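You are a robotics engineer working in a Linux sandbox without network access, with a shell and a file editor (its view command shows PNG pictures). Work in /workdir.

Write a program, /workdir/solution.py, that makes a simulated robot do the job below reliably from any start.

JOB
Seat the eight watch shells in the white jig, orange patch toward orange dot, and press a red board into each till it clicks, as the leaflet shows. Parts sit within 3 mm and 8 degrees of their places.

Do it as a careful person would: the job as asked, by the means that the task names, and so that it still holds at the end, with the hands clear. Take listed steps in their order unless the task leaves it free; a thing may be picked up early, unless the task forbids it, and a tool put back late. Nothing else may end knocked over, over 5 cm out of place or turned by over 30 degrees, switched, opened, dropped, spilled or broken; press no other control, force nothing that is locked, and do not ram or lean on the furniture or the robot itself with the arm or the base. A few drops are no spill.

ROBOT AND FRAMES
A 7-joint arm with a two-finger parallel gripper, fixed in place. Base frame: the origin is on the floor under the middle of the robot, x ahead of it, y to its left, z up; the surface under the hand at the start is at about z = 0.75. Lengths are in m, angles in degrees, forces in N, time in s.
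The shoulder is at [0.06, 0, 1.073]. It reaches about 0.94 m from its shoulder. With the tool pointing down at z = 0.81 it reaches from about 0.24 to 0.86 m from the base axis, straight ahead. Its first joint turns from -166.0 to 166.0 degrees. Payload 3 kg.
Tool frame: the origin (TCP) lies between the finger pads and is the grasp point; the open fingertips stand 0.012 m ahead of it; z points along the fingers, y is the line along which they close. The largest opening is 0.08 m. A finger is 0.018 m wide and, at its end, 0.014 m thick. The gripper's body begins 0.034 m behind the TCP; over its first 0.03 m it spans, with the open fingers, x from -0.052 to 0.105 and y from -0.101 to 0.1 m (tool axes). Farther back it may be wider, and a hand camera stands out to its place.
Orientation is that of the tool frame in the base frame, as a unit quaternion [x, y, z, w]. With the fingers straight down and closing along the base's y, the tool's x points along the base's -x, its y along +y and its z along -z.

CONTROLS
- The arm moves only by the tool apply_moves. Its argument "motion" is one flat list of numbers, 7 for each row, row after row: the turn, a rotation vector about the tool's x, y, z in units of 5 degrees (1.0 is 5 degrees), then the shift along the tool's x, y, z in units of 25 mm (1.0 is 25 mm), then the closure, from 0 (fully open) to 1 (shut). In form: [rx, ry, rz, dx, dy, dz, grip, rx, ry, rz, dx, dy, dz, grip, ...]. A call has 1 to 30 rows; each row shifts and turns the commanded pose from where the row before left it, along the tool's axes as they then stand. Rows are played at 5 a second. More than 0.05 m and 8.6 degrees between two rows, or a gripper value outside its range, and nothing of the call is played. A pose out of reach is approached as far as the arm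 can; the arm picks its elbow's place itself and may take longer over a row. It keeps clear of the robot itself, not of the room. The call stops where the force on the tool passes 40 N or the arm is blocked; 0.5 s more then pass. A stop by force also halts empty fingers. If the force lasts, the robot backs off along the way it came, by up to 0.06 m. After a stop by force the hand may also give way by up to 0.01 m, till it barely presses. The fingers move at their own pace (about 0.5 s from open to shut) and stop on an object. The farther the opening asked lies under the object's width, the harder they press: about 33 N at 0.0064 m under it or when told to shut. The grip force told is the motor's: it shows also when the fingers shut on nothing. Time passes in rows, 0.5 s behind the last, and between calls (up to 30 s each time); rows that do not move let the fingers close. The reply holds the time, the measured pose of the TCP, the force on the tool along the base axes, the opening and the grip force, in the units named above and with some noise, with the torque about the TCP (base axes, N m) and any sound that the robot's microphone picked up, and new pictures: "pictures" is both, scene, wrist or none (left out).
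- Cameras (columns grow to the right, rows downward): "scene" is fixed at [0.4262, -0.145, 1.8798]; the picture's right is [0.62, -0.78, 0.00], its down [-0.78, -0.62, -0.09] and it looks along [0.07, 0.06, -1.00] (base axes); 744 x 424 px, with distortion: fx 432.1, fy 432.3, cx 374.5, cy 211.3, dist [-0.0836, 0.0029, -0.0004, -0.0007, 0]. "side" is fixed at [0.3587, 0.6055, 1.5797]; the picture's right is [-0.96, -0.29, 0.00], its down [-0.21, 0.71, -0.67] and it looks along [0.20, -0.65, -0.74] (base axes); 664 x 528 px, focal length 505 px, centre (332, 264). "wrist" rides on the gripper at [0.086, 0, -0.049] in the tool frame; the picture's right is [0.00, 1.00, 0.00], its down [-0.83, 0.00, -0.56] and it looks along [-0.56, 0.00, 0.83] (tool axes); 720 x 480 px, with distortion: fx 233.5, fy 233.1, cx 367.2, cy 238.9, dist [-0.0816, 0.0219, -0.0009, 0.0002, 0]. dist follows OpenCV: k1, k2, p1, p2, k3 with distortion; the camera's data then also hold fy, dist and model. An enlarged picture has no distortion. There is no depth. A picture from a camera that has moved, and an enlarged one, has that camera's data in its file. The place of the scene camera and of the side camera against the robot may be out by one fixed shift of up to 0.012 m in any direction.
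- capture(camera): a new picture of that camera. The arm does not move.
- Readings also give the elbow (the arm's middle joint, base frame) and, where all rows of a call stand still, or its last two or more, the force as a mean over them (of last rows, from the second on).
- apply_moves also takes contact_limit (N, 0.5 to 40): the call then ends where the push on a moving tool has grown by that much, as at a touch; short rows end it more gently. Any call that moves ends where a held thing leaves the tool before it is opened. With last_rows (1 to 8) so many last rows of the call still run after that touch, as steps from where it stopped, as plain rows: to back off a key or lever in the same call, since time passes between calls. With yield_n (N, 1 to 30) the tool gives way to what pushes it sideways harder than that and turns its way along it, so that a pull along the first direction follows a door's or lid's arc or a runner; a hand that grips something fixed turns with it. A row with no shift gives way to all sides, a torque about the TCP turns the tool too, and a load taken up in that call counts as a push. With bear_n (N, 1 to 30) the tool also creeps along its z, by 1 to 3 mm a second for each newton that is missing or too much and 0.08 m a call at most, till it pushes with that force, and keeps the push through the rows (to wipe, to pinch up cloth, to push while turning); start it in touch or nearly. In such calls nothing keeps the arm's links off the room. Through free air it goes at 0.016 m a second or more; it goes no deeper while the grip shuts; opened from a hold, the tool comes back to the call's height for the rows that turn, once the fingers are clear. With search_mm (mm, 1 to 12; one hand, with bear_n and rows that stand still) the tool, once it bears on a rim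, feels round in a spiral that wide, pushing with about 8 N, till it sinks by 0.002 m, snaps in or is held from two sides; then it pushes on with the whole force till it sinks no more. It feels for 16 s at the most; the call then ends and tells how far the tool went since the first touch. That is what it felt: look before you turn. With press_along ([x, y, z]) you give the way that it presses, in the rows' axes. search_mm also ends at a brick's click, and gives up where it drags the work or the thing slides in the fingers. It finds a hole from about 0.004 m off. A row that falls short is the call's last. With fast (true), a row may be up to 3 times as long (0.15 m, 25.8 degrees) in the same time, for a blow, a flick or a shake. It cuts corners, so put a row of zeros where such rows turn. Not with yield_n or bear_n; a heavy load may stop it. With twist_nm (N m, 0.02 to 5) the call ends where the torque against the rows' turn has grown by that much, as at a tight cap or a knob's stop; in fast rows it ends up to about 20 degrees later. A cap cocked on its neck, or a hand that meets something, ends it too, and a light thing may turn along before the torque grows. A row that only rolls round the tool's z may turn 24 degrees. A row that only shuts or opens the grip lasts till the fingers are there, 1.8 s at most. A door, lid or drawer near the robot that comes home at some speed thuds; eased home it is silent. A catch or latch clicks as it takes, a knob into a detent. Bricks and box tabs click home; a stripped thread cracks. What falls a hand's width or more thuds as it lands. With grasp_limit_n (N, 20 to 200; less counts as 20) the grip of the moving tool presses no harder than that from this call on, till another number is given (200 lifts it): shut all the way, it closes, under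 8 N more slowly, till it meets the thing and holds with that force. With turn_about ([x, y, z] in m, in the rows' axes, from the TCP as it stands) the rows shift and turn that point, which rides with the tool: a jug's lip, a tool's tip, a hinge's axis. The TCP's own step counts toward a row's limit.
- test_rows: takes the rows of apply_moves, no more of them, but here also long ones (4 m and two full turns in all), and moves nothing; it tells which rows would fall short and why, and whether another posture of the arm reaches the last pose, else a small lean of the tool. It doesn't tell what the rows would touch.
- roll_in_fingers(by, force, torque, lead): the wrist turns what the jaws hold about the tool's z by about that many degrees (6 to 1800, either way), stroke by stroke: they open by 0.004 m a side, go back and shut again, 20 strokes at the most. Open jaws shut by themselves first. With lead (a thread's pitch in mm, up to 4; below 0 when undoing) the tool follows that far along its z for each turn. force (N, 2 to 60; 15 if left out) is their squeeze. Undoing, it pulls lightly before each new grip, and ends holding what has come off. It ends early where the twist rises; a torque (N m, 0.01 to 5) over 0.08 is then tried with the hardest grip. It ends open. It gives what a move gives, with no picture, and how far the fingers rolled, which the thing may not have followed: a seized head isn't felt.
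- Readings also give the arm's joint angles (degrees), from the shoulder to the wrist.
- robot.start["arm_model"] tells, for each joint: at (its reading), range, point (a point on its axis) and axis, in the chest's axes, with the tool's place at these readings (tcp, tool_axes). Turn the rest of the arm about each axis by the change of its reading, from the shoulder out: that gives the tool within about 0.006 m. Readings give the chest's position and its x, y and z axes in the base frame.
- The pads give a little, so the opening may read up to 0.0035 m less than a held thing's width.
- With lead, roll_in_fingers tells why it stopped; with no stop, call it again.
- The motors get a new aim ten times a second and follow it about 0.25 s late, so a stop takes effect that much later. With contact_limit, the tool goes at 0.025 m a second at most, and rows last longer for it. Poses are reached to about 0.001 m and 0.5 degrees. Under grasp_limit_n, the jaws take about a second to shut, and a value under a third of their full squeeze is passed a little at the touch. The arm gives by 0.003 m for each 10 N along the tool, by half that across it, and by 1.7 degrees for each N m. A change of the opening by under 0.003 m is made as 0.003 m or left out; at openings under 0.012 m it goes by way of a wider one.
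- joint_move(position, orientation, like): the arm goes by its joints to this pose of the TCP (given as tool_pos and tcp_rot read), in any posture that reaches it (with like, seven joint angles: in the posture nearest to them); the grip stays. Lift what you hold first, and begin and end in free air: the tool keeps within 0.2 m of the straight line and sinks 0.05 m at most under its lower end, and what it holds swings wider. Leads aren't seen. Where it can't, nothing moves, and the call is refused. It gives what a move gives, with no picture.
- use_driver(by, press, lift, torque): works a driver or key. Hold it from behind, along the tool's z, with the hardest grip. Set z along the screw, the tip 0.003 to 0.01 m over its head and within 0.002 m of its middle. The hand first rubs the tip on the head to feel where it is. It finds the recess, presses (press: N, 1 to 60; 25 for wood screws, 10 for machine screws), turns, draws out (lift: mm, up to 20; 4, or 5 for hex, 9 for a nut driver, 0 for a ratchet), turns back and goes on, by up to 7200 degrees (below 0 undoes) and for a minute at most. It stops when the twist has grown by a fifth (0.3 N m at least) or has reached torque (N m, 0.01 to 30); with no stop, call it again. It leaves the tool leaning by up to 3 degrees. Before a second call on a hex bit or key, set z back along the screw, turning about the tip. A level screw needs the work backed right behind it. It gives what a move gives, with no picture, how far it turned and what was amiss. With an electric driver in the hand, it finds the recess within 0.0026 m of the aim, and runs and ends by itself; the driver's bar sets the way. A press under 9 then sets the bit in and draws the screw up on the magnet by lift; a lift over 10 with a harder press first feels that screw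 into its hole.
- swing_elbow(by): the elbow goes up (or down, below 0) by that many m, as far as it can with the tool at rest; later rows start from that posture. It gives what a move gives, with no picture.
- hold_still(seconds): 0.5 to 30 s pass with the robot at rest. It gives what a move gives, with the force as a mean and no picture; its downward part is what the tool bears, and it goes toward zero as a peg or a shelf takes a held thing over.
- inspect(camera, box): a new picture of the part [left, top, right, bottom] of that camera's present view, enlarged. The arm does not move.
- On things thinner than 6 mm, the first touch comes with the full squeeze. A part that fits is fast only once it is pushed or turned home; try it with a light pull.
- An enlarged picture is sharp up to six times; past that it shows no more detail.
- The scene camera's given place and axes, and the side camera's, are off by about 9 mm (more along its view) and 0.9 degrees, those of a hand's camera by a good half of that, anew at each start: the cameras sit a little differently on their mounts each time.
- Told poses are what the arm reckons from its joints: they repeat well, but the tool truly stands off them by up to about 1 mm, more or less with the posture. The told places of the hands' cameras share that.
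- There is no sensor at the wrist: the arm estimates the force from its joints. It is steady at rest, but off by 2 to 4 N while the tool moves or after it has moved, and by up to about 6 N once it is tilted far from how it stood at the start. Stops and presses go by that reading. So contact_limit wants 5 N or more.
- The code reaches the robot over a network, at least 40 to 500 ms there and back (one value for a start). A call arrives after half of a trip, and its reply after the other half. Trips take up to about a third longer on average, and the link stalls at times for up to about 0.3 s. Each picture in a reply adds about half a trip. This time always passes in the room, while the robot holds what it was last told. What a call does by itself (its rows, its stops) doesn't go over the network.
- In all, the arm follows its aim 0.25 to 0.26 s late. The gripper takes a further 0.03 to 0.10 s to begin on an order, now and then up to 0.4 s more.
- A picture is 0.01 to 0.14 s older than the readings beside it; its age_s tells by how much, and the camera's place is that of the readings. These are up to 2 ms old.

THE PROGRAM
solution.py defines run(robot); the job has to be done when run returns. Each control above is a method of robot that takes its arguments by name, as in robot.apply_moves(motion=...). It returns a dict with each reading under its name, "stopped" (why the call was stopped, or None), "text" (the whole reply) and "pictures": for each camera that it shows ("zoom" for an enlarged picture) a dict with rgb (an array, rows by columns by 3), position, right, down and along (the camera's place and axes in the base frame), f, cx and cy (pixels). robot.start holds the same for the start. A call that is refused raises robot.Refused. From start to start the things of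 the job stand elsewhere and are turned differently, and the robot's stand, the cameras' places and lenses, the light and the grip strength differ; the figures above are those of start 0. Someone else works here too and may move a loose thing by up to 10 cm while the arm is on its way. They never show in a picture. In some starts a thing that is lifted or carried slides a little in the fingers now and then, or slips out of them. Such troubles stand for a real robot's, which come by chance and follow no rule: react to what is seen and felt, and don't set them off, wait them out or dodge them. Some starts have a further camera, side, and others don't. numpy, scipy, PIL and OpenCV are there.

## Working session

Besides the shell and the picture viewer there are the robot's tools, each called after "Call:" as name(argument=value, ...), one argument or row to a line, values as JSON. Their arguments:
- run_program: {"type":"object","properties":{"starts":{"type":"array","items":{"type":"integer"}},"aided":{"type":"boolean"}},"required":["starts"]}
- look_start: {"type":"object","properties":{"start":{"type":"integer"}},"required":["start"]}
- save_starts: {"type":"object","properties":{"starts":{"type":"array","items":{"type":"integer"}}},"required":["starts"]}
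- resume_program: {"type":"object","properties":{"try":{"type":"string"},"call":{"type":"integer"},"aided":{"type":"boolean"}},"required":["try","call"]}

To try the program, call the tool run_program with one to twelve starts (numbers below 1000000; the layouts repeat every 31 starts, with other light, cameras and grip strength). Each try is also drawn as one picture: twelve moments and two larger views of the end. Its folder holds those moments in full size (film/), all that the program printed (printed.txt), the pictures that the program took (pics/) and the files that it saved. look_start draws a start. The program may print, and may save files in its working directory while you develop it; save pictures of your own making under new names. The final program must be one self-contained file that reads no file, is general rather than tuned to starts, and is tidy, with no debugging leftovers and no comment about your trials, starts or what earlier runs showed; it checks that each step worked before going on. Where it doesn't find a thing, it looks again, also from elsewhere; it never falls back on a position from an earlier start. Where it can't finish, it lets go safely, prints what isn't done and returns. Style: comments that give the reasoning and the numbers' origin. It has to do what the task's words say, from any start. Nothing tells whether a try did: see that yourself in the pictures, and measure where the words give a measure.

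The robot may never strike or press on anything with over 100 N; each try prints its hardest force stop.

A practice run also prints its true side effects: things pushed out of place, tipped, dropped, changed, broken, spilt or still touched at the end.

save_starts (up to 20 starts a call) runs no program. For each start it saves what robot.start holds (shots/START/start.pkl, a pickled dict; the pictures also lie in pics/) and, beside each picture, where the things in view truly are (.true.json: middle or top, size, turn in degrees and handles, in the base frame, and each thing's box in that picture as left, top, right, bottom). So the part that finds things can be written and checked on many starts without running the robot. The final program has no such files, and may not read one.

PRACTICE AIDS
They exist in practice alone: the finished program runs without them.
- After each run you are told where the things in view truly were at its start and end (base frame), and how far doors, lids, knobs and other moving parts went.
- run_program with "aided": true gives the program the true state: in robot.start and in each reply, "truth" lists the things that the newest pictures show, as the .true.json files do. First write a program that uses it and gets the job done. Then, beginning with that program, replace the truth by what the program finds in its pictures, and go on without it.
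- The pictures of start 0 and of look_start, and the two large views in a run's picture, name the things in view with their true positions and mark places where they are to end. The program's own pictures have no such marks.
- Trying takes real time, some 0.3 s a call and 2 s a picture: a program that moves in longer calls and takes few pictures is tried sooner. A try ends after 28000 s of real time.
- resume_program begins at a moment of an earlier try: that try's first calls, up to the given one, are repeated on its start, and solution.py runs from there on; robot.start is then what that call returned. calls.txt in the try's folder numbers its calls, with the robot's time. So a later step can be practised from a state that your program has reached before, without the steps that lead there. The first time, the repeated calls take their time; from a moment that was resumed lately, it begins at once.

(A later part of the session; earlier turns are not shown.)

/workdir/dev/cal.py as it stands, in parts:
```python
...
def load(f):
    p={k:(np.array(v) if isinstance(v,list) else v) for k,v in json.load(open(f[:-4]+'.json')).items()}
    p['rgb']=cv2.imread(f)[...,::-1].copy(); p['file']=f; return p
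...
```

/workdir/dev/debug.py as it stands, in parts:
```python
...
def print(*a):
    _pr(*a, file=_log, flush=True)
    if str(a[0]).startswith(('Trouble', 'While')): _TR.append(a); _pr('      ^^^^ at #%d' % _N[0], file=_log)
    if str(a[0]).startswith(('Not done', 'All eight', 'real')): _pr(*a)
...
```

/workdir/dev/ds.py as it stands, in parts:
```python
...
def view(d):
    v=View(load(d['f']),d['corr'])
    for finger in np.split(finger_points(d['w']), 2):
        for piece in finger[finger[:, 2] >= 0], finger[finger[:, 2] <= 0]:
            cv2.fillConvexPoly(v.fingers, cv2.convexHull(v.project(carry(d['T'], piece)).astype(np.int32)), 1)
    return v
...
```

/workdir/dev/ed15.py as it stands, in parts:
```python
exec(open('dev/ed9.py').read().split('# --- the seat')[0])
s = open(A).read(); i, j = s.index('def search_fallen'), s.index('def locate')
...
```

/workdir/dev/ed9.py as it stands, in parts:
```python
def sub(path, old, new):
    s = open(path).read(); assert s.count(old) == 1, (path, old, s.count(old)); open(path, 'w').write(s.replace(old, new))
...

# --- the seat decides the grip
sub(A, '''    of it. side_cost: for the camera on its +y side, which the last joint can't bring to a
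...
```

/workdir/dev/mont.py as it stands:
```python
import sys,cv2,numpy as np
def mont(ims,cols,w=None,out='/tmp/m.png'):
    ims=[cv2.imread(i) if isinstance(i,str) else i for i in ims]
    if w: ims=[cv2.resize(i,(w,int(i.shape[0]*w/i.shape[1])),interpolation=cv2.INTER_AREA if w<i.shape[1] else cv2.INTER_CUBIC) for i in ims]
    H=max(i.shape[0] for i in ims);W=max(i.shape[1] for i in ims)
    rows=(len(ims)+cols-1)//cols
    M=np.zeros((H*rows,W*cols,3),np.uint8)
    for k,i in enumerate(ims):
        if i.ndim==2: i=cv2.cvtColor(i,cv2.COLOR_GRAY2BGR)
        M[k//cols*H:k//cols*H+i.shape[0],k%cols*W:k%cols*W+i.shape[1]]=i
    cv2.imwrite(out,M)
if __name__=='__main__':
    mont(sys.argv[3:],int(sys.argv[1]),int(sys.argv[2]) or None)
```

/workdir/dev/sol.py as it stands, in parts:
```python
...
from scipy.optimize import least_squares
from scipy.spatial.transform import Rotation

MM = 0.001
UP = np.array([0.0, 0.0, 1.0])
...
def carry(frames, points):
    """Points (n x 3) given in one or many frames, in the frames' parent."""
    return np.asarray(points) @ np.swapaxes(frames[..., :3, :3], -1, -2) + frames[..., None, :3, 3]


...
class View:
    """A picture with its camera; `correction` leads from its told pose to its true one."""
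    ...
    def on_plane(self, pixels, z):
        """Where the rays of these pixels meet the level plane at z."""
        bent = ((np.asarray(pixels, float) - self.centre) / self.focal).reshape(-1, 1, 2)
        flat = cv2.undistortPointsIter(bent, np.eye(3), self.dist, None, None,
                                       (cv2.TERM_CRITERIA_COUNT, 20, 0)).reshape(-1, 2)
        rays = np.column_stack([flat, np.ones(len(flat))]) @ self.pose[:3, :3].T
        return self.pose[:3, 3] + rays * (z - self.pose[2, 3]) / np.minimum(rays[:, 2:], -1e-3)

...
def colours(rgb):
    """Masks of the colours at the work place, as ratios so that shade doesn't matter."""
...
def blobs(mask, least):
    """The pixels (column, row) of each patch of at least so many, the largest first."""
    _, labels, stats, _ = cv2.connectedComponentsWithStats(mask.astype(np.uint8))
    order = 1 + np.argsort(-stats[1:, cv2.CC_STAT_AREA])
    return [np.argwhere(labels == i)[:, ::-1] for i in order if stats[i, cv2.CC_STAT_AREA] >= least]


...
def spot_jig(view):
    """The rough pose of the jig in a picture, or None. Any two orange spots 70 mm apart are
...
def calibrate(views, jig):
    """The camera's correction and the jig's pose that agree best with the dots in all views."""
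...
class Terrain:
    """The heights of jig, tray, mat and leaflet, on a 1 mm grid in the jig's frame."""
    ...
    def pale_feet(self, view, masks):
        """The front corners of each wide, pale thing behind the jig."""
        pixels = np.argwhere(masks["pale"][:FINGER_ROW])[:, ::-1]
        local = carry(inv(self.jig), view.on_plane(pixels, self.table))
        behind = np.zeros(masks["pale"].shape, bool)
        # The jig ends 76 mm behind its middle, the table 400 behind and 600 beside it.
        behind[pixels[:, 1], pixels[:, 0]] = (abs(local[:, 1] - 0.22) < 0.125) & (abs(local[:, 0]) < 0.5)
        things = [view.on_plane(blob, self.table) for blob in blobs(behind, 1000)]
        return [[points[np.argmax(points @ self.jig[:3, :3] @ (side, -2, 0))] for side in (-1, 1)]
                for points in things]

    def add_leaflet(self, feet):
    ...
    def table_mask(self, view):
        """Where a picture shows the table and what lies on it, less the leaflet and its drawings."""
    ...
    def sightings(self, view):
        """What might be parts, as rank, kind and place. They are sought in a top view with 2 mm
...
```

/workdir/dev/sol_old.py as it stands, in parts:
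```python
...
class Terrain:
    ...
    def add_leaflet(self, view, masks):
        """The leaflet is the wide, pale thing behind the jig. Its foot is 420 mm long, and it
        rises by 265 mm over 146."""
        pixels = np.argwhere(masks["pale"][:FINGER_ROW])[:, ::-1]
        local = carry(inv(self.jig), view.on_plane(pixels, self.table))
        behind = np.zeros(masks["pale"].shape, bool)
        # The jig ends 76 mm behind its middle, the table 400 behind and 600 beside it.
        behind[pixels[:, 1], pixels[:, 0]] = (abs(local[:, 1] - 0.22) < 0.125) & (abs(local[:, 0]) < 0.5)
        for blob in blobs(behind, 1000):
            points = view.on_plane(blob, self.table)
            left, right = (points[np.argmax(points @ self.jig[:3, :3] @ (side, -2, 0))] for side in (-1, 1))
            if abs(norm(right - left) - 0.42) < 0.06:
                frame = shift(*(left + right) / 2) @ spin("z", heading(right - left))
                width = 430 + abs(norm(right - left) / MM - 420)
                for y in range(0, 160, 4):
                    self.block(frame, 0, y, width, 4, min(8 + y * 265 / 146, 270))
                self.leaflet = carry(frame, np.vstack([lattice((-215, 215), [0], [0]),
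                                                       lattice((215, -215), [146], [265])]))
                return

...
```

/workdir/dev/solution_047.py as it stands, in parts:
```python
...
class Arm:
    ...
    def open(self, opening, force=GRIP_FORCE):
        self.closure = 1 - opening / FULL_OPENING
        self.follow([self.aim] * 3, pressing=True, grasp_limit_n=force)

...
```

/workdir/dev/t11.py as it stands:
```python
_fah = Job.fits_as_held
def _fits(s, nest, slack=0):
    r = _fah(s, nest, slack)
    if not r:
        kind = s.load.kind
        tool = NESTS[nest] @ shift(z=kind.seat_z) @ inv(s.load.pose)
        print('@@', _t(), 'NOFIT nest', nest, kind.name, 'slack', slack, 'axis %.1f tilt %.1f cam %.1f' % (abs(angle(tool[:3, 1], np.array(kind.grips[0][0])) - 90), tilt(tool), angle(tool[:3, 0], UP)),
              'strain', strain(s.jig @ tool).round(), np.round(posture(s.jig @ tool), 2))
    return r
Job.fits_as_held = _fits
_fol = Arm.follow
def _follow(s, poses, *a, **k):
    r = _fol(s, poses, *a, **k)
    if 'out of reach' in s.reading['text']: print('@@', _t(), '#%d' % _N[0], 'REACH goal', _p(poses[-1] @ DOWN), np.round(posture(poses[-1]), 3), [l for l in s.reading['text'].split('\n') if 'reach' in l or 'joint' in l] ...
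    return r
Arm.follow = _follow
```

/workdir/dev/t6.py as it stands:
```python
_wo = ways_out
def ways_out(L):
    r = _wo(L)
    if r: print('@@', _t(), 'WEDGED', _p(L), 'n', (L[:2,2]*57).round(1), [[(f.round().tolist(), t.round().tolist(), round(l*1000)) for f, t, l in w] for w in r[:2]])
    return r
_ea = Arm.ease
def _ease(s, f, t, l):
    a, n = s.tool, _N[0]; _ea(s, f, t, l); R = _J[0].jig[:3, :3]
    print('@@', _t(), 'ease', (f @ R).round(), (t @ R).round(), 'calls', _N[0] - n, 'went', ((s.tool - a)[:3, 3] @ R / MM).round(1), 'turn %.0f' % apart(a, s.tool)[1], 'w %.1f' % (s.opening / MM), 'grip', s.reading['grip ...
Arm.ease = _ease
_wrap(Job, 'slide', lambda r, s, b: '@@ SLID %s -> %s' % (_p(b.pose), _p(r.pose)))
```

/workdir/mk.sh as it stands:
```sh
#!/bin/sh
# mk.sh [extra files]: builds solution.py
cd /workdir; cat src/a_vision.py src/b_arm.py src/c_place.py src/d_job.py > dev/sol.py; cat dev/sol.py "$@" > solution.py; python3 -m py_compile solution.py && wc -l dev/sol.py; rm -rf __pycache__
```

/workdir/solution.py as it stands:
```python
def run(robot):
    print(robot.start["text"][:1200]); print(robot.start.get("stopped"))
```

```bash
cd /workdir && cp dev/solution_047.py solution.py; for d in runs/043_* runs/047_* runs/048_*; do awk -v d=$d '{if ($2-p>8.5) printf "%s call %s %s %.1f s\n", d, $1, $4, $2-p; p=$2}' $d/calls.txt; done; sed -n 50,60p runs/048_start420/readings.txt; sed -n 50,60p runs/048_start420/calls.txt; sed -n 1,60p runs/048_start420/log.txt | cut -c1-200; python3 - <<'E'
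import glob,re,ast
import numpy as np
for f in sorted(glob.glob('/workdir/runs/04[0-8]_*/readings.txt')):
    out=[]
    for l in open(f):
        m=re.findall(r'\[[^\]]*\]',l)
        if len(m)>=3:
            F=np.array(ast.literal_eval(m[2]))
            if np.linalg.norm(F)>27: out.append((l.split()[0],F.tolist()))
    if out: print(f,len(out),out[:4])
E
```

```text
runs/043_start408 call 71 apply_moves 9.1 s
runs/047_start417 call 54 apply_moves 14.0 s
runs/047_start418 call 549 apply_moves 9.1 s
runs/047_start420 call 57 apply_moves 18.0 s
50 inspect 0 None None None None None None None
51 apply_moves 8 [0.5808, 0.3484, 0.8763] [0.0, 1.0, 0.003, 0.0] [0.0, -1.4, -1.9] 0.08 0.1 [22.7, 28.3, 11.6, 110.3, -7.8, 41.9, 38.8] None
52 inspect 0 None None None None None None None
53 apply_moves 8 [0.5263, 0.3681, 0.8762] [0.0, 1.0, -0.001, 0.001] [-0.4, -1.3, -1.7] 0.08 0.1 [25.9, 23.9, 12.6, 117.7, -8.3, 39.1, 43.9] None
54 inspect 0 None None None None None None None
55 apply_moves 8 [0.472, 0.3857, 0.8753] [0.0, 1.0, -0.001, 0.001] [-0.2, 0.3, 0.6] 0.08 0.2 [29.0, 20.1, 14.0, 124.2, -8.2, 36.5, 48.9] None
56 inspect 0 None None None None None None None
57 apply_moves 8 [0.4966, 0.4561, 0.8754] [0.0, 1.0, -0.001, 0.001] [0.7, -1.0, -0.8] 0.08 0.0 [33.4, 29.4, 13.6, 109.0, -10.0, 42.8, 52.7] None
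58 inspect 0 None None None None None None None
59 apply_moves 8 [0.5505, 0.4361, 0.8765] [0.0, 1.0, -0.001, 0.001] [-0.5, -0.1, -2.2] 0.08 0.0 [30.4, 32.9, 12.5, 102.6, -9.6, 45.5, 47.7] None
60 inspect 0 None None None None None None None
50 104.6 s inspect
51 107.2 s apply_moves
52 107.5 s inspect
53 110.2 s apply_moves
54 110.4 s inspect
55 113.0 s apply_moves
56 113.3 s inspect
57 115.9 s apply_moves
58 116.2 s inspect
59 119.0 s apply_moves
60 119.2 s inspect
   5.6 #3    spot_jig [620.4  52.4 762. ] yaw -90.1 tilt 0.0
  39.1 #18    calibrate corr [ 0.01  0.01 -0.15] [ 3.42 -8.59 -0.11] jig [610.   53.9 762. ] yaw -90.1 tilt 0.0
      6 dots mean [-0.07  0.16] sd [0.05 0.04]
      6 dots mean [0.01 0.01] sd [0.06 0.05]
      4 dots mean [0.02 0.03] sd [0.03 0.06]
      4 dots mean [0.09 0.06] sd [0.02 0.08]
      6 dots mean [-0.12 -0.15] sd [0.06 0.03]
      8 dots mean [ 0.06 -0.02] sd [0.11 0.1 ]
      4 dots mean [ 0.02 -0.11] sd [0.05 0.03]
  39.1 #18 fill > ======== shell 0
  64.9 #29    look_at board near [ 0.526 -0.218  0.756]: [ 529.  -219.5  750.7] yaw 85.6 tilt 0.5 share 0.83
  69.0 #32    look_at board near [ 0.53  -0.152  0.756]: [ 532.9 -154.   750.5] yaw 90.2 tilt 0.2 share 0.82
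  73.0 #35    look_at board near [ 0.456 -0.152  0.756]: [ 459.1 -150.3  750.7] yaw 146.4 tilt 0.3 share 0.79
  77.8 #38    look_at board near [ 0.537 -0.004  0.772]: [542.1  -0.1 761.5] yaw -136.8 tilt 1.6 share 0.79
  81.8 #40    look_at board near [ 0.716 -0.038  0.756]: [722.3 -35.9 749.8] yaw -171.5 tilt 0.2 share 0.80
  87.2 #42    look_at board near [ 0.71  -0.396  0.756]: [ 702.8 -385.   765.9] yaw -45.8 tilt 32.1 share 0.87
  90.0 #44    look_at board near [ 0.778 -0.436  0.756]: [ 773.2 -430.2  757.5] yaw -60.6 tilt 22.1 share 0.87
  95.4 #47    look_at board near [ 0.524 -0.384  0.756]: [ 528.6 -382.7  754.2] yaw -146.2 tilt 13.6 share 0.91
 104.3 #50    look_at shell near [0.632 0.33  0.756]: [630.5 330.9 754.3] yaw -99.7 tilt 0.3 share 1.00
 107.2 #52    look_at shell near [0.58  0.348 0.756]: [577.7 349.2 754.5] yaw 74.4 tilt 0.2 share 1.00
 110.2 #54    look_at shell near [0.526 0.368 0.756]: [524.6 367.4 754.5] yaw -111.3 tilt 0.3 share 0.99
 113.0 #56    look_at shell near [0.472 0.386 0.756]: [471.7 385.8 754.5] yaw -108.8 tilt 0.2 share 0.99
 115.9 #58    look_at shell near [0.496 0.456 0.756]: [495.8 455.6 754.5] yaw -101.8 tilt 0.1 share 1.00
 119.0 #60    look_at shell near [0.55  0.436 0.756]: [548.9 437.5 754.3] yaw 60.2 tilt 0.3 share 0.98
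 121.8 #62    look_at shell near [0.604 0.418 0.756]: [601.6 419.1 754.5] yaw -120.0 tilt 0.2 share 1.00
 124.7 #64    look_at shell near [0.656 0.4   0.756]: [654.8 400.8 754.4] yaw -110.7 tilt 0.4 share 0.99
 124.7 #64    survey SURVEY blue ['[562.2 384.9 750. ] yaw 162.9 tilt 0.0', '[ 681.4 -313.8  750. ] yaw 165.3 tilt 0.0'] leaflet [[0.815, 0.26, 0.75], [0.816, -0.17, 0.75]] parts Counter({'board': 8, 
 134.7 #67    look_again board: [542.2  -0.5 761.7] yaw -136.8 tilt 1.5 share 0.83 | vs guess [0.2 0.4 0.2] yaw 0.1 tilt 0.1
 139.4 #69    feel left [0.4 0.1 0.3] F [0.6, -2.3, -2.0] 
@@  141.7 WEDGED [ 54.5 -67.7  -0.3] yaw -46.7 tilt 1.5 n [0.3 1.4] [[([0.0, -18.0, 0.0], [0.0, 0.0, 0.0], 9)], [([18.0, 0.0, 0.0], [-0.0, -0.0, -43.0], 20), ([0.0, 0.0, 10.0], [0.0, 25.0, 0.0], 20), 
@@  157.9 ease [ -0. -18.   0.] [0. 0. 0.] calls 9 went [ 0.2 -9.5 -0.3] turn 1 w 2.5 grip 38.2
 160.1 #81    feel left [-0.6 -0.2 -0.7] F [1.4, -2.1, -1.9] 
 161.4 #82    pick held [28.1  0.8 24.4] yaw 98.9 tilt 18.4 w 2.5 joints [-17.2, 15.9, 11.4, 142.2, 32.6, 29.6, 3.7]
 161.4 #83    look_again board: [531.6  -1.  792.5] yaw -136.8 tilt 1.2 share 0.77 | vs guess [-1.   0.4 -0.3] yaw -0.2 tilt 0.6
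 161.4 #83 set_aside > ASIDE
 165.2 #85    look_again board: [469.7  13.9 779.4] yaw -89.9 tilt 0.2 share 0.81 | vs guess [ 0.1  0.2 -0.2] yaw 0.2 tilt 0.1
 170.1 #87    feel left [-0.2  0.2  0.1] F [1.8, -0.3, -1.4] 
 175.1 #91    look_again board: [469.4  14.2 750. ] yaw -90.2 tilt 0.2 share 0.86 | vs guess [ 0.  -0.5 -0.1] yaw -0.2 tilt 0.3
 175.1 #91    set_aside [469.4  14.2 750. ] yaw -90.2 tilt 0.2
 184.1 #95    look_again shell: [601.3 418.9 754.4] yaw -120.0 tilt 0.2 share 0.99 | vs guess [ 0.3 -0.1 -0.1] yaw -0.0 tilt 0.2
 189.0 #97    feel left [0.1 1.  0.3] F [0.5, -0.9, -0.1] 
 192.7 #99    feel left [0.6 0.6 0.4] F [-1.3, -2.3, -1.1] 
 194.0 #100    pick held [ 0.   0.  14.2] yaw 180.0 tilt 0.0 w 32.2 joints [23.0, 46.3, 17.0, 92.9, -17.5, 43.5, -12.0]
 194.0 #101    look_again shell: [602.3 420.  787.8] yaw -120.2 tilt 0.3 share 0.92 | vs guess [ 1.  -0.3 -0.6] yaw 0.0 tilt 0.3
 199.5 #104    find_seat vs nest [-0.1 -0.1  0. ] yaw -0.0 tilt 0.0[5.5, 31.3, 12.1, 112.7, -10.9, 37.5, -65.1]
 201.6 #106    look_again shell: [645.  159.2 778.6] yaw -90.3 tilt 0.2 share 0.89 | vs guess [-0.2  0.1 -0.3] yaw 0.0 tilt 0.1
 206.1 #110    look_again shell: [645.3 159.  766.7] yaw -89.9 tilt 0.2 share 0.94 | vs guess [-0.   0.2  0.4] yaw -0.1 tilt 0.1
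 211.5 #114    look_again shell: [645.2 159.2 766.1] yaw -89.8 tilt 0.1 share 0.96 | vs guess [-0.2 -0.1 -0.6] yaw 0.1 tilt 0.3
 211.5 #114    note IN NEST 0 shell [-0.4  0.2  0.1] yaw 0.2 tilt 0.1
 211.5 #114 fill > ======== board 0
 219.0 #117    look_again board: [469.3  14.3 749.8] yaw -90.1 tilt 0.1 share 0.86 | vs guess [-0.1 -0.1 -0.2] yaw 0.1 tilt 0.2
 223.7 #119    feel left [ 0.  -0.2 -0.2] F [1.3, -0.6, -2.1] 
 227.9 #121    feel left [ 0.3 -0.1 -0.1] F [2.8, -1.1, -3.7] 
 229.2 #122    pick held [28.1  0.8 24.4] yaw 98.9 tilt 18.4 w 2.8 joints [-8.6, 15.3, 3.7, 143.3, 17.3, 37.5, -27.4]
 229.2 #123    look_again board: [469.5  14.7 782.7] yaw -90.0 tilt 0.2 share 0.81 | vs guess [-1.  -0.2  0.1] yaw 0.2 tilt 0.5
 233.5 #125    look_again shell: [645.7 159.5 766.2] yaw -89.8 tilt 0.3 share 0.98 | vs guess [-0.3  0.5  0.1] yaw -0.0 tilt 0.3
 233.5 #125    find_seat vs nest [-0.6  0.7  5.3] yaw 0.2 tilt 0.0[2.4, 35.7, 7.1, 100.8, 12.8, 55.8, -7.1]
 235.6 #127    look_again board: [646.3 159.  784.7] yaw -90.3 tilt 0.9 share 0.82 | vs guess [ 0.3 -0.1 -0. ] yaw -0.3 tilt 1.0
 238.7 #130    look_again board: [645.8 159.6 771.5] yaw -89.6 tilt 0.5 share 0.83 | vs guess [-0.1  0.2 -0.5] yaw 0.1 tilt 0.6
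 244.2 #134    look_again board: [645.4 159.7 771.2] yaw -89.6 tilt 0.3 share 0.89 | vs guess [-0.  -0.4 -0.3] yaw -0.0 tilt 0.2
/workdir/runs/040_start317/readings.txt 1 [('1017', [-11.5, -1.3, 24.5])]
```

```bash
cd /workdir && ls runs/047_start413/pics | grep wrist.png | tr '\n' ' '; awk '{printf "%s:%s(%.1f) ", $1, substr($4,1,3), $2-p; p=$2; if (NR%14==0) print " t="$2}' runs/047_start413/calls.txt | tail -10;  ls runs/047_start413/pics | grep zoom.png | tr '\n' ' '
```

```text
000_wrist.png 005_wrist.png 008_wrist.png 011_wrist.png 014_wrist.png 016_wrist.png 019_wrist.png 021_wrist.png 025_wrist.png 029_wrist.png 031_wrist.png 035_wrist.png 126_wrist.png 130_wrist.png 134_wrist.png 181_wrist.png 243_wrist.png 264_wrist.png 288_wrist.png 311_wrist.png 336_wrist.png 362_wrist.png 404_wrist.png 678_wrist.png 681_wrist.png 685_wrist.png 575:app(2.6) 576:app(1.6) 577:app(2.0) 578:app(1.3) 579:ins(0.1) 580:app(6.0) 581:ins(0.1) 582:app(1.8) 583:app(3.0) 584:app(1.4) 585:app(1.7) 586:app(1.6) 587:ins(0.1) 588:app(1.6)  t=941.2
589:app(6.3) 590:ins(0.1) 591:app(1.6) 592:app(2.6) 593:app(2.5) 594:app(2.1) 595:app(1.2) 596:ins(0.1) 597:app(3.0) 598:ins(0.1) 599:app(1.7) 600:ins(0.1) 601:app(1.6) 602:app(1.2)  t=965.4
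603:app(1.2) 604:app(1.1) 605:ins(0.1) 606:app(1.3) 607:app(1.6) 608:app(1.7) 609:ins(0.1) 610:app(2.7) 611:app(1.5) 612:ins(0.1) 613:app(1.7) 614:app(1.6) 615:app(0.9) 616:app(0.8)  t=981.8
617:app(0.8) 618:app(0.8) 619:app(0.9) 620:app(2.2) 621:app(1.4) 622:app(1.7) 623:app(4.0) 624:cap(0.1) 625:app(4.2) 626:app(1.0) 627:cap(0.1) 628:app(6.8) 629:app(1.0) 630:swi(0.9)  t=1007.7
631:cap(0.1) 632:app(6.5) 633:app(1.1) 634:ins(0.1) 635:app(4.1) 636:app(6.7) 637:app(2.2) 638:ins(0.2) 639:app(2.0) 640:app(2.1) 641:app(1.4) 642:app(2.6) 643:app(2.4) 644:app(2.2)  t=1041.4
645:app(1.2) 646:ins(0.1) 647:app(6.9) 648:app(2.9) 649:ins(0.1) 650:app(1.3) 651:app(3.0) 652:app(1.5) 653:app(1.6) 654:app(1.6) 655:ins(0.1) 656:app(1.4) 657:app(2.3) 658:ins(0.1)  t=1065.5
659:app(1.4) 660:app(1.4) 661:app(2.8) 662:app(2.2) 663:app(2.0) 664:app(1.2) 665:ins(0.1) 666:app(3.4) 667:ins(0.1) 668:app(1.8) 669:ins(0.1) 670:app(1.5) 671:app(1.3) 672:app(1.2)  t=1086.0
673:app(1.0) 674:ins(0.1) 675:app(1.6) 676:app(1.6) 677:app(1.6) 678:ins(0.1) 679:app(2.8) 680:app(1.4) 681:ins(0.1) 682:app(1.8) 683:app(1.6) 684:app(0.8) 685:app(0.9) 686:app(0.8)  t=1102.2
687:app(0.9) 688:app(2.2) 689:app(3.7) 690:ins(0.1) 691:app(2.5) 692:ins(0.2) 693:app(2.5) 694:ins(0.1) 695:app(2.5) 696:ins(0.1) 697:app(3.8) 698:ins(0.1) 699:app(2.6) 700:ins(0.1)  t=1123.6
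701:app(2.5) 702:ins(0.1) 703:app(2.6) 704:ins(0.1) 705:app(3.7) 039_zoom.png 042_zoom.png 046_zoom.png 050_zoom.png 052_zoom.png 055_zoom.png 057_zoom.png 060_zoom.png 064_zoom.png 066_zoom.png 069_zoom.png 071_zoom.png 073_zoom.png 076_zoom.png 078_zoom.png 080_zoom.png 084_zoom.png 092_zoom.png 095_zoom.png 103_zoom.png 109_zoom.png 112_zoom.png 114_zoom.png 119_zoom.png 121_zoom.png 138_zoom.png 140_zoom.png 142_zoom.png 144_zoom.png 147_zoom.png 149_zoom.png 151_zoom.png 154_zoom.png 156_zoom.png 158_zoom.png 160_zoom.png 162_zoom.png 165_zoom.png 167_zoom.png 169_zoom.png 172_zoom.png 179_zoom.png 183_zoom.png 190_zoom.png 194_zoom.png 198_zoom.png 204_zoom.png 206_zoom.png 209_zoom.png 212_zoom.png 216_zoom.png 219_zoom.png 233_zoom.png 240_zoom.png 245_zoom.png 248_zoom.png 252_zoom.png 256_zoom.png 262_zoom.png 266_zoom.png 271_zoom.png 275_zoom.png 278_zoom.png 285_zoom.png 290_zoom.png 293_zoom.png 297_zoom.png 303_zoom.png 309_zoom.png 313_zoom.png 319_zoom.png 323_zoom.png 326_zoom.png 332_zoom.png 338_zoom.png 345_zoom.png 349_zoom.png 353_zoom.png 360_zoom.png 364_zoom.png 369_zoom.png 373_zoom.png 377_zoom.png 383_zoom.png 386_zoom.png 392_zoom.png 395_zoom.png 402_zoom.png 406_zoom.png 411_zoom.png 415_zoom.png 420_zoom.png 426_zoom.png 428_zoom.png 430_zoom.png 437_zoom.png 441_zoom.png 446_zoom.png 459_zoom.png 465_zoom.png 469_zoom.png 471_zoom.png 475_zoom.png 479_zoom.png 482_zoom.png 495_zoom.png 501_zoom.png 503_zoom.png 505_zoom.png 508_zoom.png 511_zoom.png 513_zoom.png 516_zoom.png 520_zoom.png 523_zoom.png 536_zoom.png 542_zoom.png 545_zoom.png 547_zoom.png 550_zoom.png 555_zoom.png 558_zoom.png 572_zoom.png 578_zoom.png 582_zoom.png 588_zoom.png 592_zoom.png 599_zoom.png 601_zoom.png 603_zoom.png 607_zoom.png 611_zoom.png 614_zoom.png 625_zoom.png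 631_zoom.png 633_zoom.png 640_zoom.png 643_zoom.png 649_zoom.png 651_zoom.png 653_zoom.png 658_zoom.png 662_zoom.png 665_zoom.png 688_zoom.png 692_zoom.png 701_zoom.png 704_zoom.png 710_zoom.png 713_zoom.png 720_zoom.png 722_zoom.png 724_zoom.png 729_zoom.png 734_zoom.png 737_zoom.png 746_zoom.png 748_zoom.png 750_zoom.png 752_zoom.png 754_zoom.png 756_zoom.png 758_zoom.png 760_zoom.png 
```

```bash
cd /workdir/runs/047_start413/pics && python3 /workdir/dev/mont.py 3 600 029_wrist.png 031_wrist.png 035_wrist.png 126_wrist.png 130_wrist.png 134_wrist.png 678_wrist.png 681_wrist.png 685_wrist.png; for i in 138 140 142 144 147 149 151 688; do python3 -c "
import json;d=json.load(open('${i}_zoom.json'));print($i,d['position'])"; done
```

```text
138 [0.3546, -0.1627, 0.9239]
140 [0.3701, -0.0929, 0.9232]
142 [0.4651, -0.0689, 0.9234]
144 [0.6467, -0.211, 0.9231]
147 [0.6019, -0.2929, 0.9236]
149 [0.6849, -0.2053, 0.9341]
151 [0.6366, 0.1213, 0.9244]
688 [0.6543, 0.2907, 0.9243]
```

View /tmp/m.png

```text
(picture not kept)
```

```bash
cd /workdir && md5sum solution.py dev/solution_047.py dev/sol.py && cat > dev/chk413.py <<'E'
import sys,json,pickle,glob
sys.path.insert(0,'/workdir/dev')
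from sol import *
import sol
from mont import mont
def load(p,corr):
    d=json.load(open(p[:-4]+'.json')); d['rgb']=cv2.imread(p)[...,::-1]; return View(d,corr)
S=pickle.load(open('runs/048_start413/survey1.pkl','rb'))
ims=[]
for ids in (('029','031','035'),('126','130','134'),('678','681','685')):
    views=[load('runs/047_start413/pics/%s_wrist.png'%i,S['corr']) for i in ids]
    T=Terrain(S['jig'],views)
    print(ids,'leaflet',T.leaflet[:2].round(3).tolist())
    for v in views:
        m=colours(cv2.GaussianBlur(v.rgb,(0,0),0.7))
        print('  feet',[(np.round(f,3)[:,:2].tolist(), round(norm(f[0]-f[1])*1000)) for f in T.pale_feet(v,m)])
        print('  boards',[p[:2].round(2).tolist() for r,k,p in T.sightings(v) if r==0])
        ims.append(np.uint8(v.rgb[...,::-1]*(0.45+0.55*T.table_mask(v)[...,None])))
mont(ims[3:6],3,640)
E
python3 dev/chk413.py
```

```text
e9b3ba3760dbffb9cd0e54dc911a322e  solution.py
e9b3ba3760dbffb9cd0e54dc911a322e  dev/solution_047.py
e9b3ba3760dbffb9cd0e54dc911a322e  dev/sol.py
('029', '031', '035') leaflet [[0.795, 0.357, 0.75], [0.804, -0.073, 0.75]]
  feet [([[0.795, 0.351], [0.804, -0.068]], 419)]
  boards [[0.73, -0.21], [0.63, 0.01], [0.46, -0.09], [0.72, 0.12], [0.44, -0.16], [0.68, -0.29], [0.7, 0.2]]
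  feet [([[0.792, 0.348], [0.801, -0.069]], 417)]
  boards [[0.63, 0.02], [0.72, 0.13], [0.45, -0.08], [0.7, 0.21]]
  feet [([[0.797, 0.359], [0.802, -0.065]], 424)]
  boards [[0.64, 0.01], [0.68, -0.29], [0.73, -0.21], [0.84, -0.21], [0.72, 0.12], [0.7, 0.2], [0.44, -0.16], [0.45, -0.09]]
('126', '130', '134') leaflet [[0.715, 0.323, 0.75], [0.811, -0.096, 0.75]]
  feet [([[0.721, 0.295], [0.805, -0.068]], 372)]
  boards [[0.73, -0.21], [0.45, -0.09], [0.55, -0.07], [0.44, -0.16], [0.72, 0.12], [0.68, -0.29]]
  feet [([[0.72, 0.297], [0.8, -0.064]], 370)]
  boards [[0.55, -0.06], [0.72, 0.12], [0.45, -0.09], [0.72, 0.29]]
  feet [([[0.721, 0.294], [0.803, -0.066]], 370)]
  boards [[0.73, -0.21], [0.68, -0.29], [0.55, -0.07], [0.84, -0.21], [0.44, -0.16], [0.45, -0.09], [0.72, 0.11]]
('678', '681', '685') leaflet [[0.794, 0.36, 0.75], [0.802, -0.07, 0.75]]
  feet [([[0.792, 0.35], [0.8, -0.063]], 412)]
  boards [[0.65, 0.05], [0.65, 0.12], [0.65, 0.26], [0.65, 0.19], [0.58, 0.12], [0.58, 0.19], [0.58, 0.26], [0.74, 0.29]]
  feet [([[0.794, 0.349], [0.804, -0.076]], 425)]
  boards [[0.57, 0.12], [0.65, 0.26], [0.64, 0.05], [0.65, 0.12], [0.64, 0.19], [0.57, 0.19], [0.57, 0.26], [0.74, 0.29]]
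  feet [([[0.794, 0.355], [0.802, -0.064]], 419)]
  boards [[0.65, 0.05], [0.65, 0.12], [0.64, 0.19], [0.57, 0.26], [0.65, 0.26], [0.57, 0.19], [0.58, 0.12], [0.74, 0.29]]
```

View /tmp/m.png

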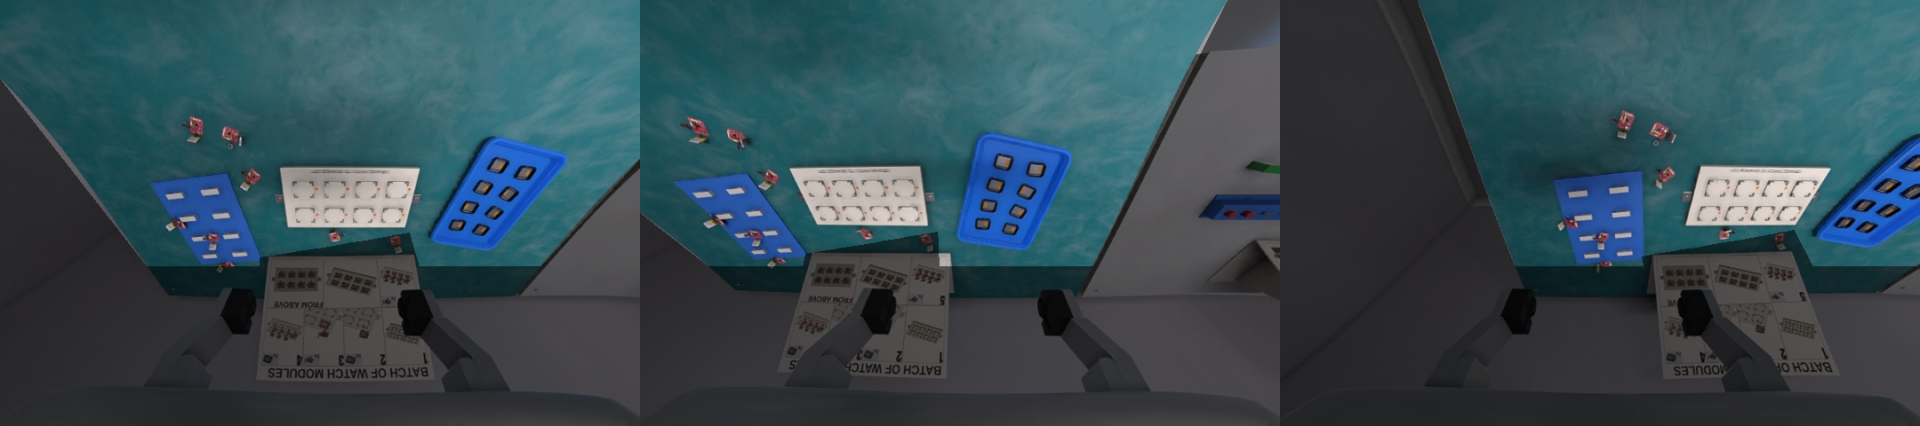

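```bash
cd /workdir && cp dev/sol.py dev/sol_old.py && cat > dev/ed16.py <<'E'
exec(open('dev/ed9.py').read().split('# --- the seat')[0])
sub(A, """from scipy.spatial.transform import Rotation
""", """from scipy.spatial.transform import Rotation
from scipy.stats import siegelslopes
""")
sub(C, """        things = [view.on_plane(blob, self.table) for blob in blobs(behind, 1000)]
        return [[points[np.argmax(points @ self.jig[:3, :3] @ (side, -2, 0))] for side in (-1, 1)]
                for points in things]
""", """        for blob in blobs(behind, 1000):
            points = carry(inv(self.jig), view.on_plane(blob, self.table))
            # A part that touches it in the picture stands out from its straight front edge.
            front = points[np.unique(blob[:, 0], return_index=True)[1]]
            slope, offset = siegelslopes(front[:, 1], front[:, 0]) if len(front) > 1 else (0, 0)
            points = points[points[:, 1] > offset + slope * points[:, 0] - 3 * MM]
            yield carry(self.jig, [points[np.argmax(points @ (side, -2, 0))] for side in (-1, 1)])
""")
sub(C, " if len(front) > 1 else (0, 0)", "")
E
python3 dev/ed16.py && ./mk.sh && python3 dev/chk413.py && cat > dev/chkleaf.py <<'E'
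import sys,json,pickle,glob,re
sys.path.insert(0,'/workdir/dev')
import numpy as np, cv2
import sol, sol_old
from collections import defaultdict
def load(M,p,corr):
    d=json.load(open(p[:-4]+'.json')); d['rgb']=cv2.imread(p)[...,::-1]; return M.View(d,corr)
res=defaultdict(list)
for d in sorted(glob.glob('runs/0[2-4]*_start*')):
    try: S=pickle.load(open(d+'/survey1.pkl','rb'))
    except Exception: continue
    ps=[p for p in sorted(glob.glob(d+'/pics/*_wrist.png'),key=lambda p:int(p.split('/')[-1].split('_')[0])) if json.load(open(p[:-4]+'.json'))['position'][2]>1.16]
    for i in range(0,len(ps)-2,3):
        out=[]
        for M in (sol_old,sol):
            T=M.Terrain(S['jig'],[load(M,p,S['corr']) for p in ps[i:i+3]])
            out.append(np.full((2,2),np.nan) if T.leaflet is None else M.carry(M.inv(S['jig']),T.leaflet[:2])[:,:2]*1000)
        res[int(d.split('start')[1])%31].append((d,i,*out))
n=0;E=[]
for k in sorted(res):
    med=np.nanmedian([r[2] for r in res[k]],axis=0)
    e=np.array([[abs(r[2]-med).max(),abs(r[3]-med).max()] for r in res[k]]); E+=list(e)
    print(k,len(e),med.round().ravel(),'worst old/new',e.max(axis=0).round(1))
E=np.array(E);print(len(E),np.percentile(E,[50,90,99,100],axis=0).round(1).T)
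E
python3 dev/chkleaf.py
```

```text
1697 dev/sol.py
('029', '031', '035') leaflet [[0.795, 0.357, 0.75], [0.804, -0.073, 0.75]]
  feet [([[0.795, 0.351], [0.804, -0.068]], 419)]
  boards [[0.73, -0.21], [0.63, 0.01], [0.46, -0.09], [0.72, 0.12], [0.44, -0.16], [0.68, -0.29], [0.7, 0.2]]
  feet [([[0.792, 0.348], [0.801, -0.069]], 417)]
  boards [[0.63, 0.02], [0.72, 0.13], [0.45, -0.08], [0.7, 0.21]]
  feet [([[0.797, 0.359], [0.802, -0.065]], 424)]
  boards [[0.64, 0.01], [0.68, -0.29], [0.73, -0.21], [0.84, -0.21], [0.72, 0.12], [0.7, 0.2], [0.44, -0.16], [0.45, -0.09]]
('126', '130', '134') leaflet [[0.793, 0.353, 0.75], [0.804, -0.077, 0.75]]
  feet [([[0.796, 0.352], [0.805, -0.068]], 420)]
  boards [[0.73, -0.21], [0.74, 0.29], [0.45, -0.09], [0.55, -0.07], [0.44, -0.16], [0.72, 0.12], [0.68, -0.29]]
  feet [([[0.793, 0.348], [0.804, -0.072]], 420)]
  boards [[0.55, -0.06], [0.72, 0.12], [0.74, 0.29], [0.45, -0.09]]
  feet [([[0.795, 0.355], [0.803, -0.066]], 421)]
  boards [[0.73, -0.21], [0.68, -0.29], [0.55, -0.07], [0.84, -0.21], [0.44, -0.16], [0.45, -0.09], [0.72, 0.11]]
('678', '681', '685') leaflet [[0.794, 0.36, 0.75], [0.802, -0.07, 0.75]]
  feet [([[0.792, 0.35], [0.8, -0.063]], 412)]
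  boards [[0.65, 0.05], [0.65, 0.12], [0.65, 0.26], [0.65, 0.19], [0.58, 0.12], [0.58, 0.19], [0.58, 0.26], [0.74, 0.29]]
  feet [([[0.794, 0.349], [0.804, -0.076]], 425)]
  boards [[0.57, 0.12], [0.65, 0.26], [0.64, 0.05], [0.65, 0.12], [0.64, 0.19], [0.57, 0.19], [0.57, 0.26], [0.74, 0.29]]
  feet [([[0.794, 0.355], [0.802, -0.064]], 419)]
  boards [[0.65, 0.05], [0.65, 0.12], [0.64, 0.19], [0.57, 0.26], [0.65, 0.26], [0.57, 0.19], [0.58, 0.12], [0.74, 0.29]]
1 7 [-212.  206.  218.  207.] worst old/new [7.2 7.2]
2 3 [-212.  205.  218.  204.] worst old/new [2.6 2.6]
3 5 [-160.  157.  270.  159.] worst old/new [4.2 4.2]
4 4 [-208.  192.  222.  196.] worst old/new [5.8 5.8]
5 5 [-198.  199.  232.  200.] worst old/new [6.7 6.7]
6 5 [-213.  205.  217.  206.] worst old/new [4.4 4.4]
7 11 [-203.  199.  227.  194.] worst old/new [3.5 4.1]
8 11 [-174.  181.  256.  198.] worst old/new [5.6 5.6]
10 1 [-202.  185.  228.  194.] worst old/new [0. 0.]
17 1 [-206.  205.  224.  207.] worst old/new [0. 0.]
53 [[1.9 4.4 6.9 7.2]
 [2.  4.4 6.9 7.2]]
```

```bash
cd /workdir && python3 - <<'E'
s=open('dev/chkleaf.py').read()
s=s.replace("""    try: S=pickle.load(open(d+'/survey1.pkl','rb'))
    except Exception: continue
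""","""    al=sorted(glob.glob(d+'/pics/*_wrist.png'),key=lambda p:int(p.split('/')[-1].split('_')[0]))
    hi=[i for i,p in enumerate(al) if i and json.load(open(p[:-4]+'.json'))['position'][2]>1.16]
    if not hi or hi[0]<9: continue
    try:
        jig=sol.spot_jig(load(sol,al[hi[0]-8],np.eye(4)))
        c,jig=sol.calibrate([load(sol,p,np.eye(4)) for p in al[hi[0]-7:hi[0]]],jig); S=dict(jig=jig,corr=c)
    except Exception as e: print(d,'skip',e); continue
""").replace("0[2-4]*","0[0-4]*")
open('dev/chkleaf2.py','w').write(s)
E
timeout 570 python3 dev/chkleaf2.py; df -h /workdir | tail -1
```

```text
1 7 [-212.  206.  218.  207.] worst old/new [7.2 7.2]
2 3 [-212.  205.  218.  204.] worst old/new [2.6 2.6]
3 5 [-160.  157.  270.  159.] worst old/new [4.2 4.2]
4 4 [-208.  192.  222.  196.] worst old/new [5.8 5.8]
5 5 [-198.  199.  232.  200.] worst old/new [6.7 6.7]
6 5 [-213.  205.  217.  206.] worst old/new [4.4 4.4]
7 11 [-203.  199.  227.  194.] worst old/new [3.5 4.1]
8 11 [-174.  181.  256.  198.] worst old/new [5.6 5.6]
9 1 [-210.  202.  220.  202.] worst old/new [0. 0.]
10 4 [-201.  185.  228.  194.] worst old/new [79.2  3.2]
11 1 [-211.  206.  219.  208.] worst old/new [0. 0.]
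13 1 [-168.  178.  261.  203.] worst old/new [0. 0.]
14 1 [-209.  205.  221.  207.] worst old/new [0. 0.]
15 4 [-203.  198.  227.  200.] worst old/new [6.5 6.5]
16 2 [-196.  196.  234.  185.] worst old/new [1.2 1.2]
17 2 [-208.  206.  222.  207.] worst old/new [1.9 1.9]
18 1 [-211.  206.  219.  209.] worst old/new [0. 0.]
19 1 [-212.  205.  218.  205.] worst old/new [0. 0.]
20 1 [-216.  207.  214.  204.] worst old/new [0.  3.2]
21 1 [-209.  207.  221.  207.] worst old/new [0. 0.]
71 [[ 1.8  4.4 28.8 79.2]
 [ 1.8  4.3  6.8  7.2]]
/dev/vda        252G  4.0G   78G   5% /
```

```bash
cd /workdir && ./mk.sh dev/debug.py dev/t6.py dev/t11.py
```

```text
1697 dev/sol.py
```

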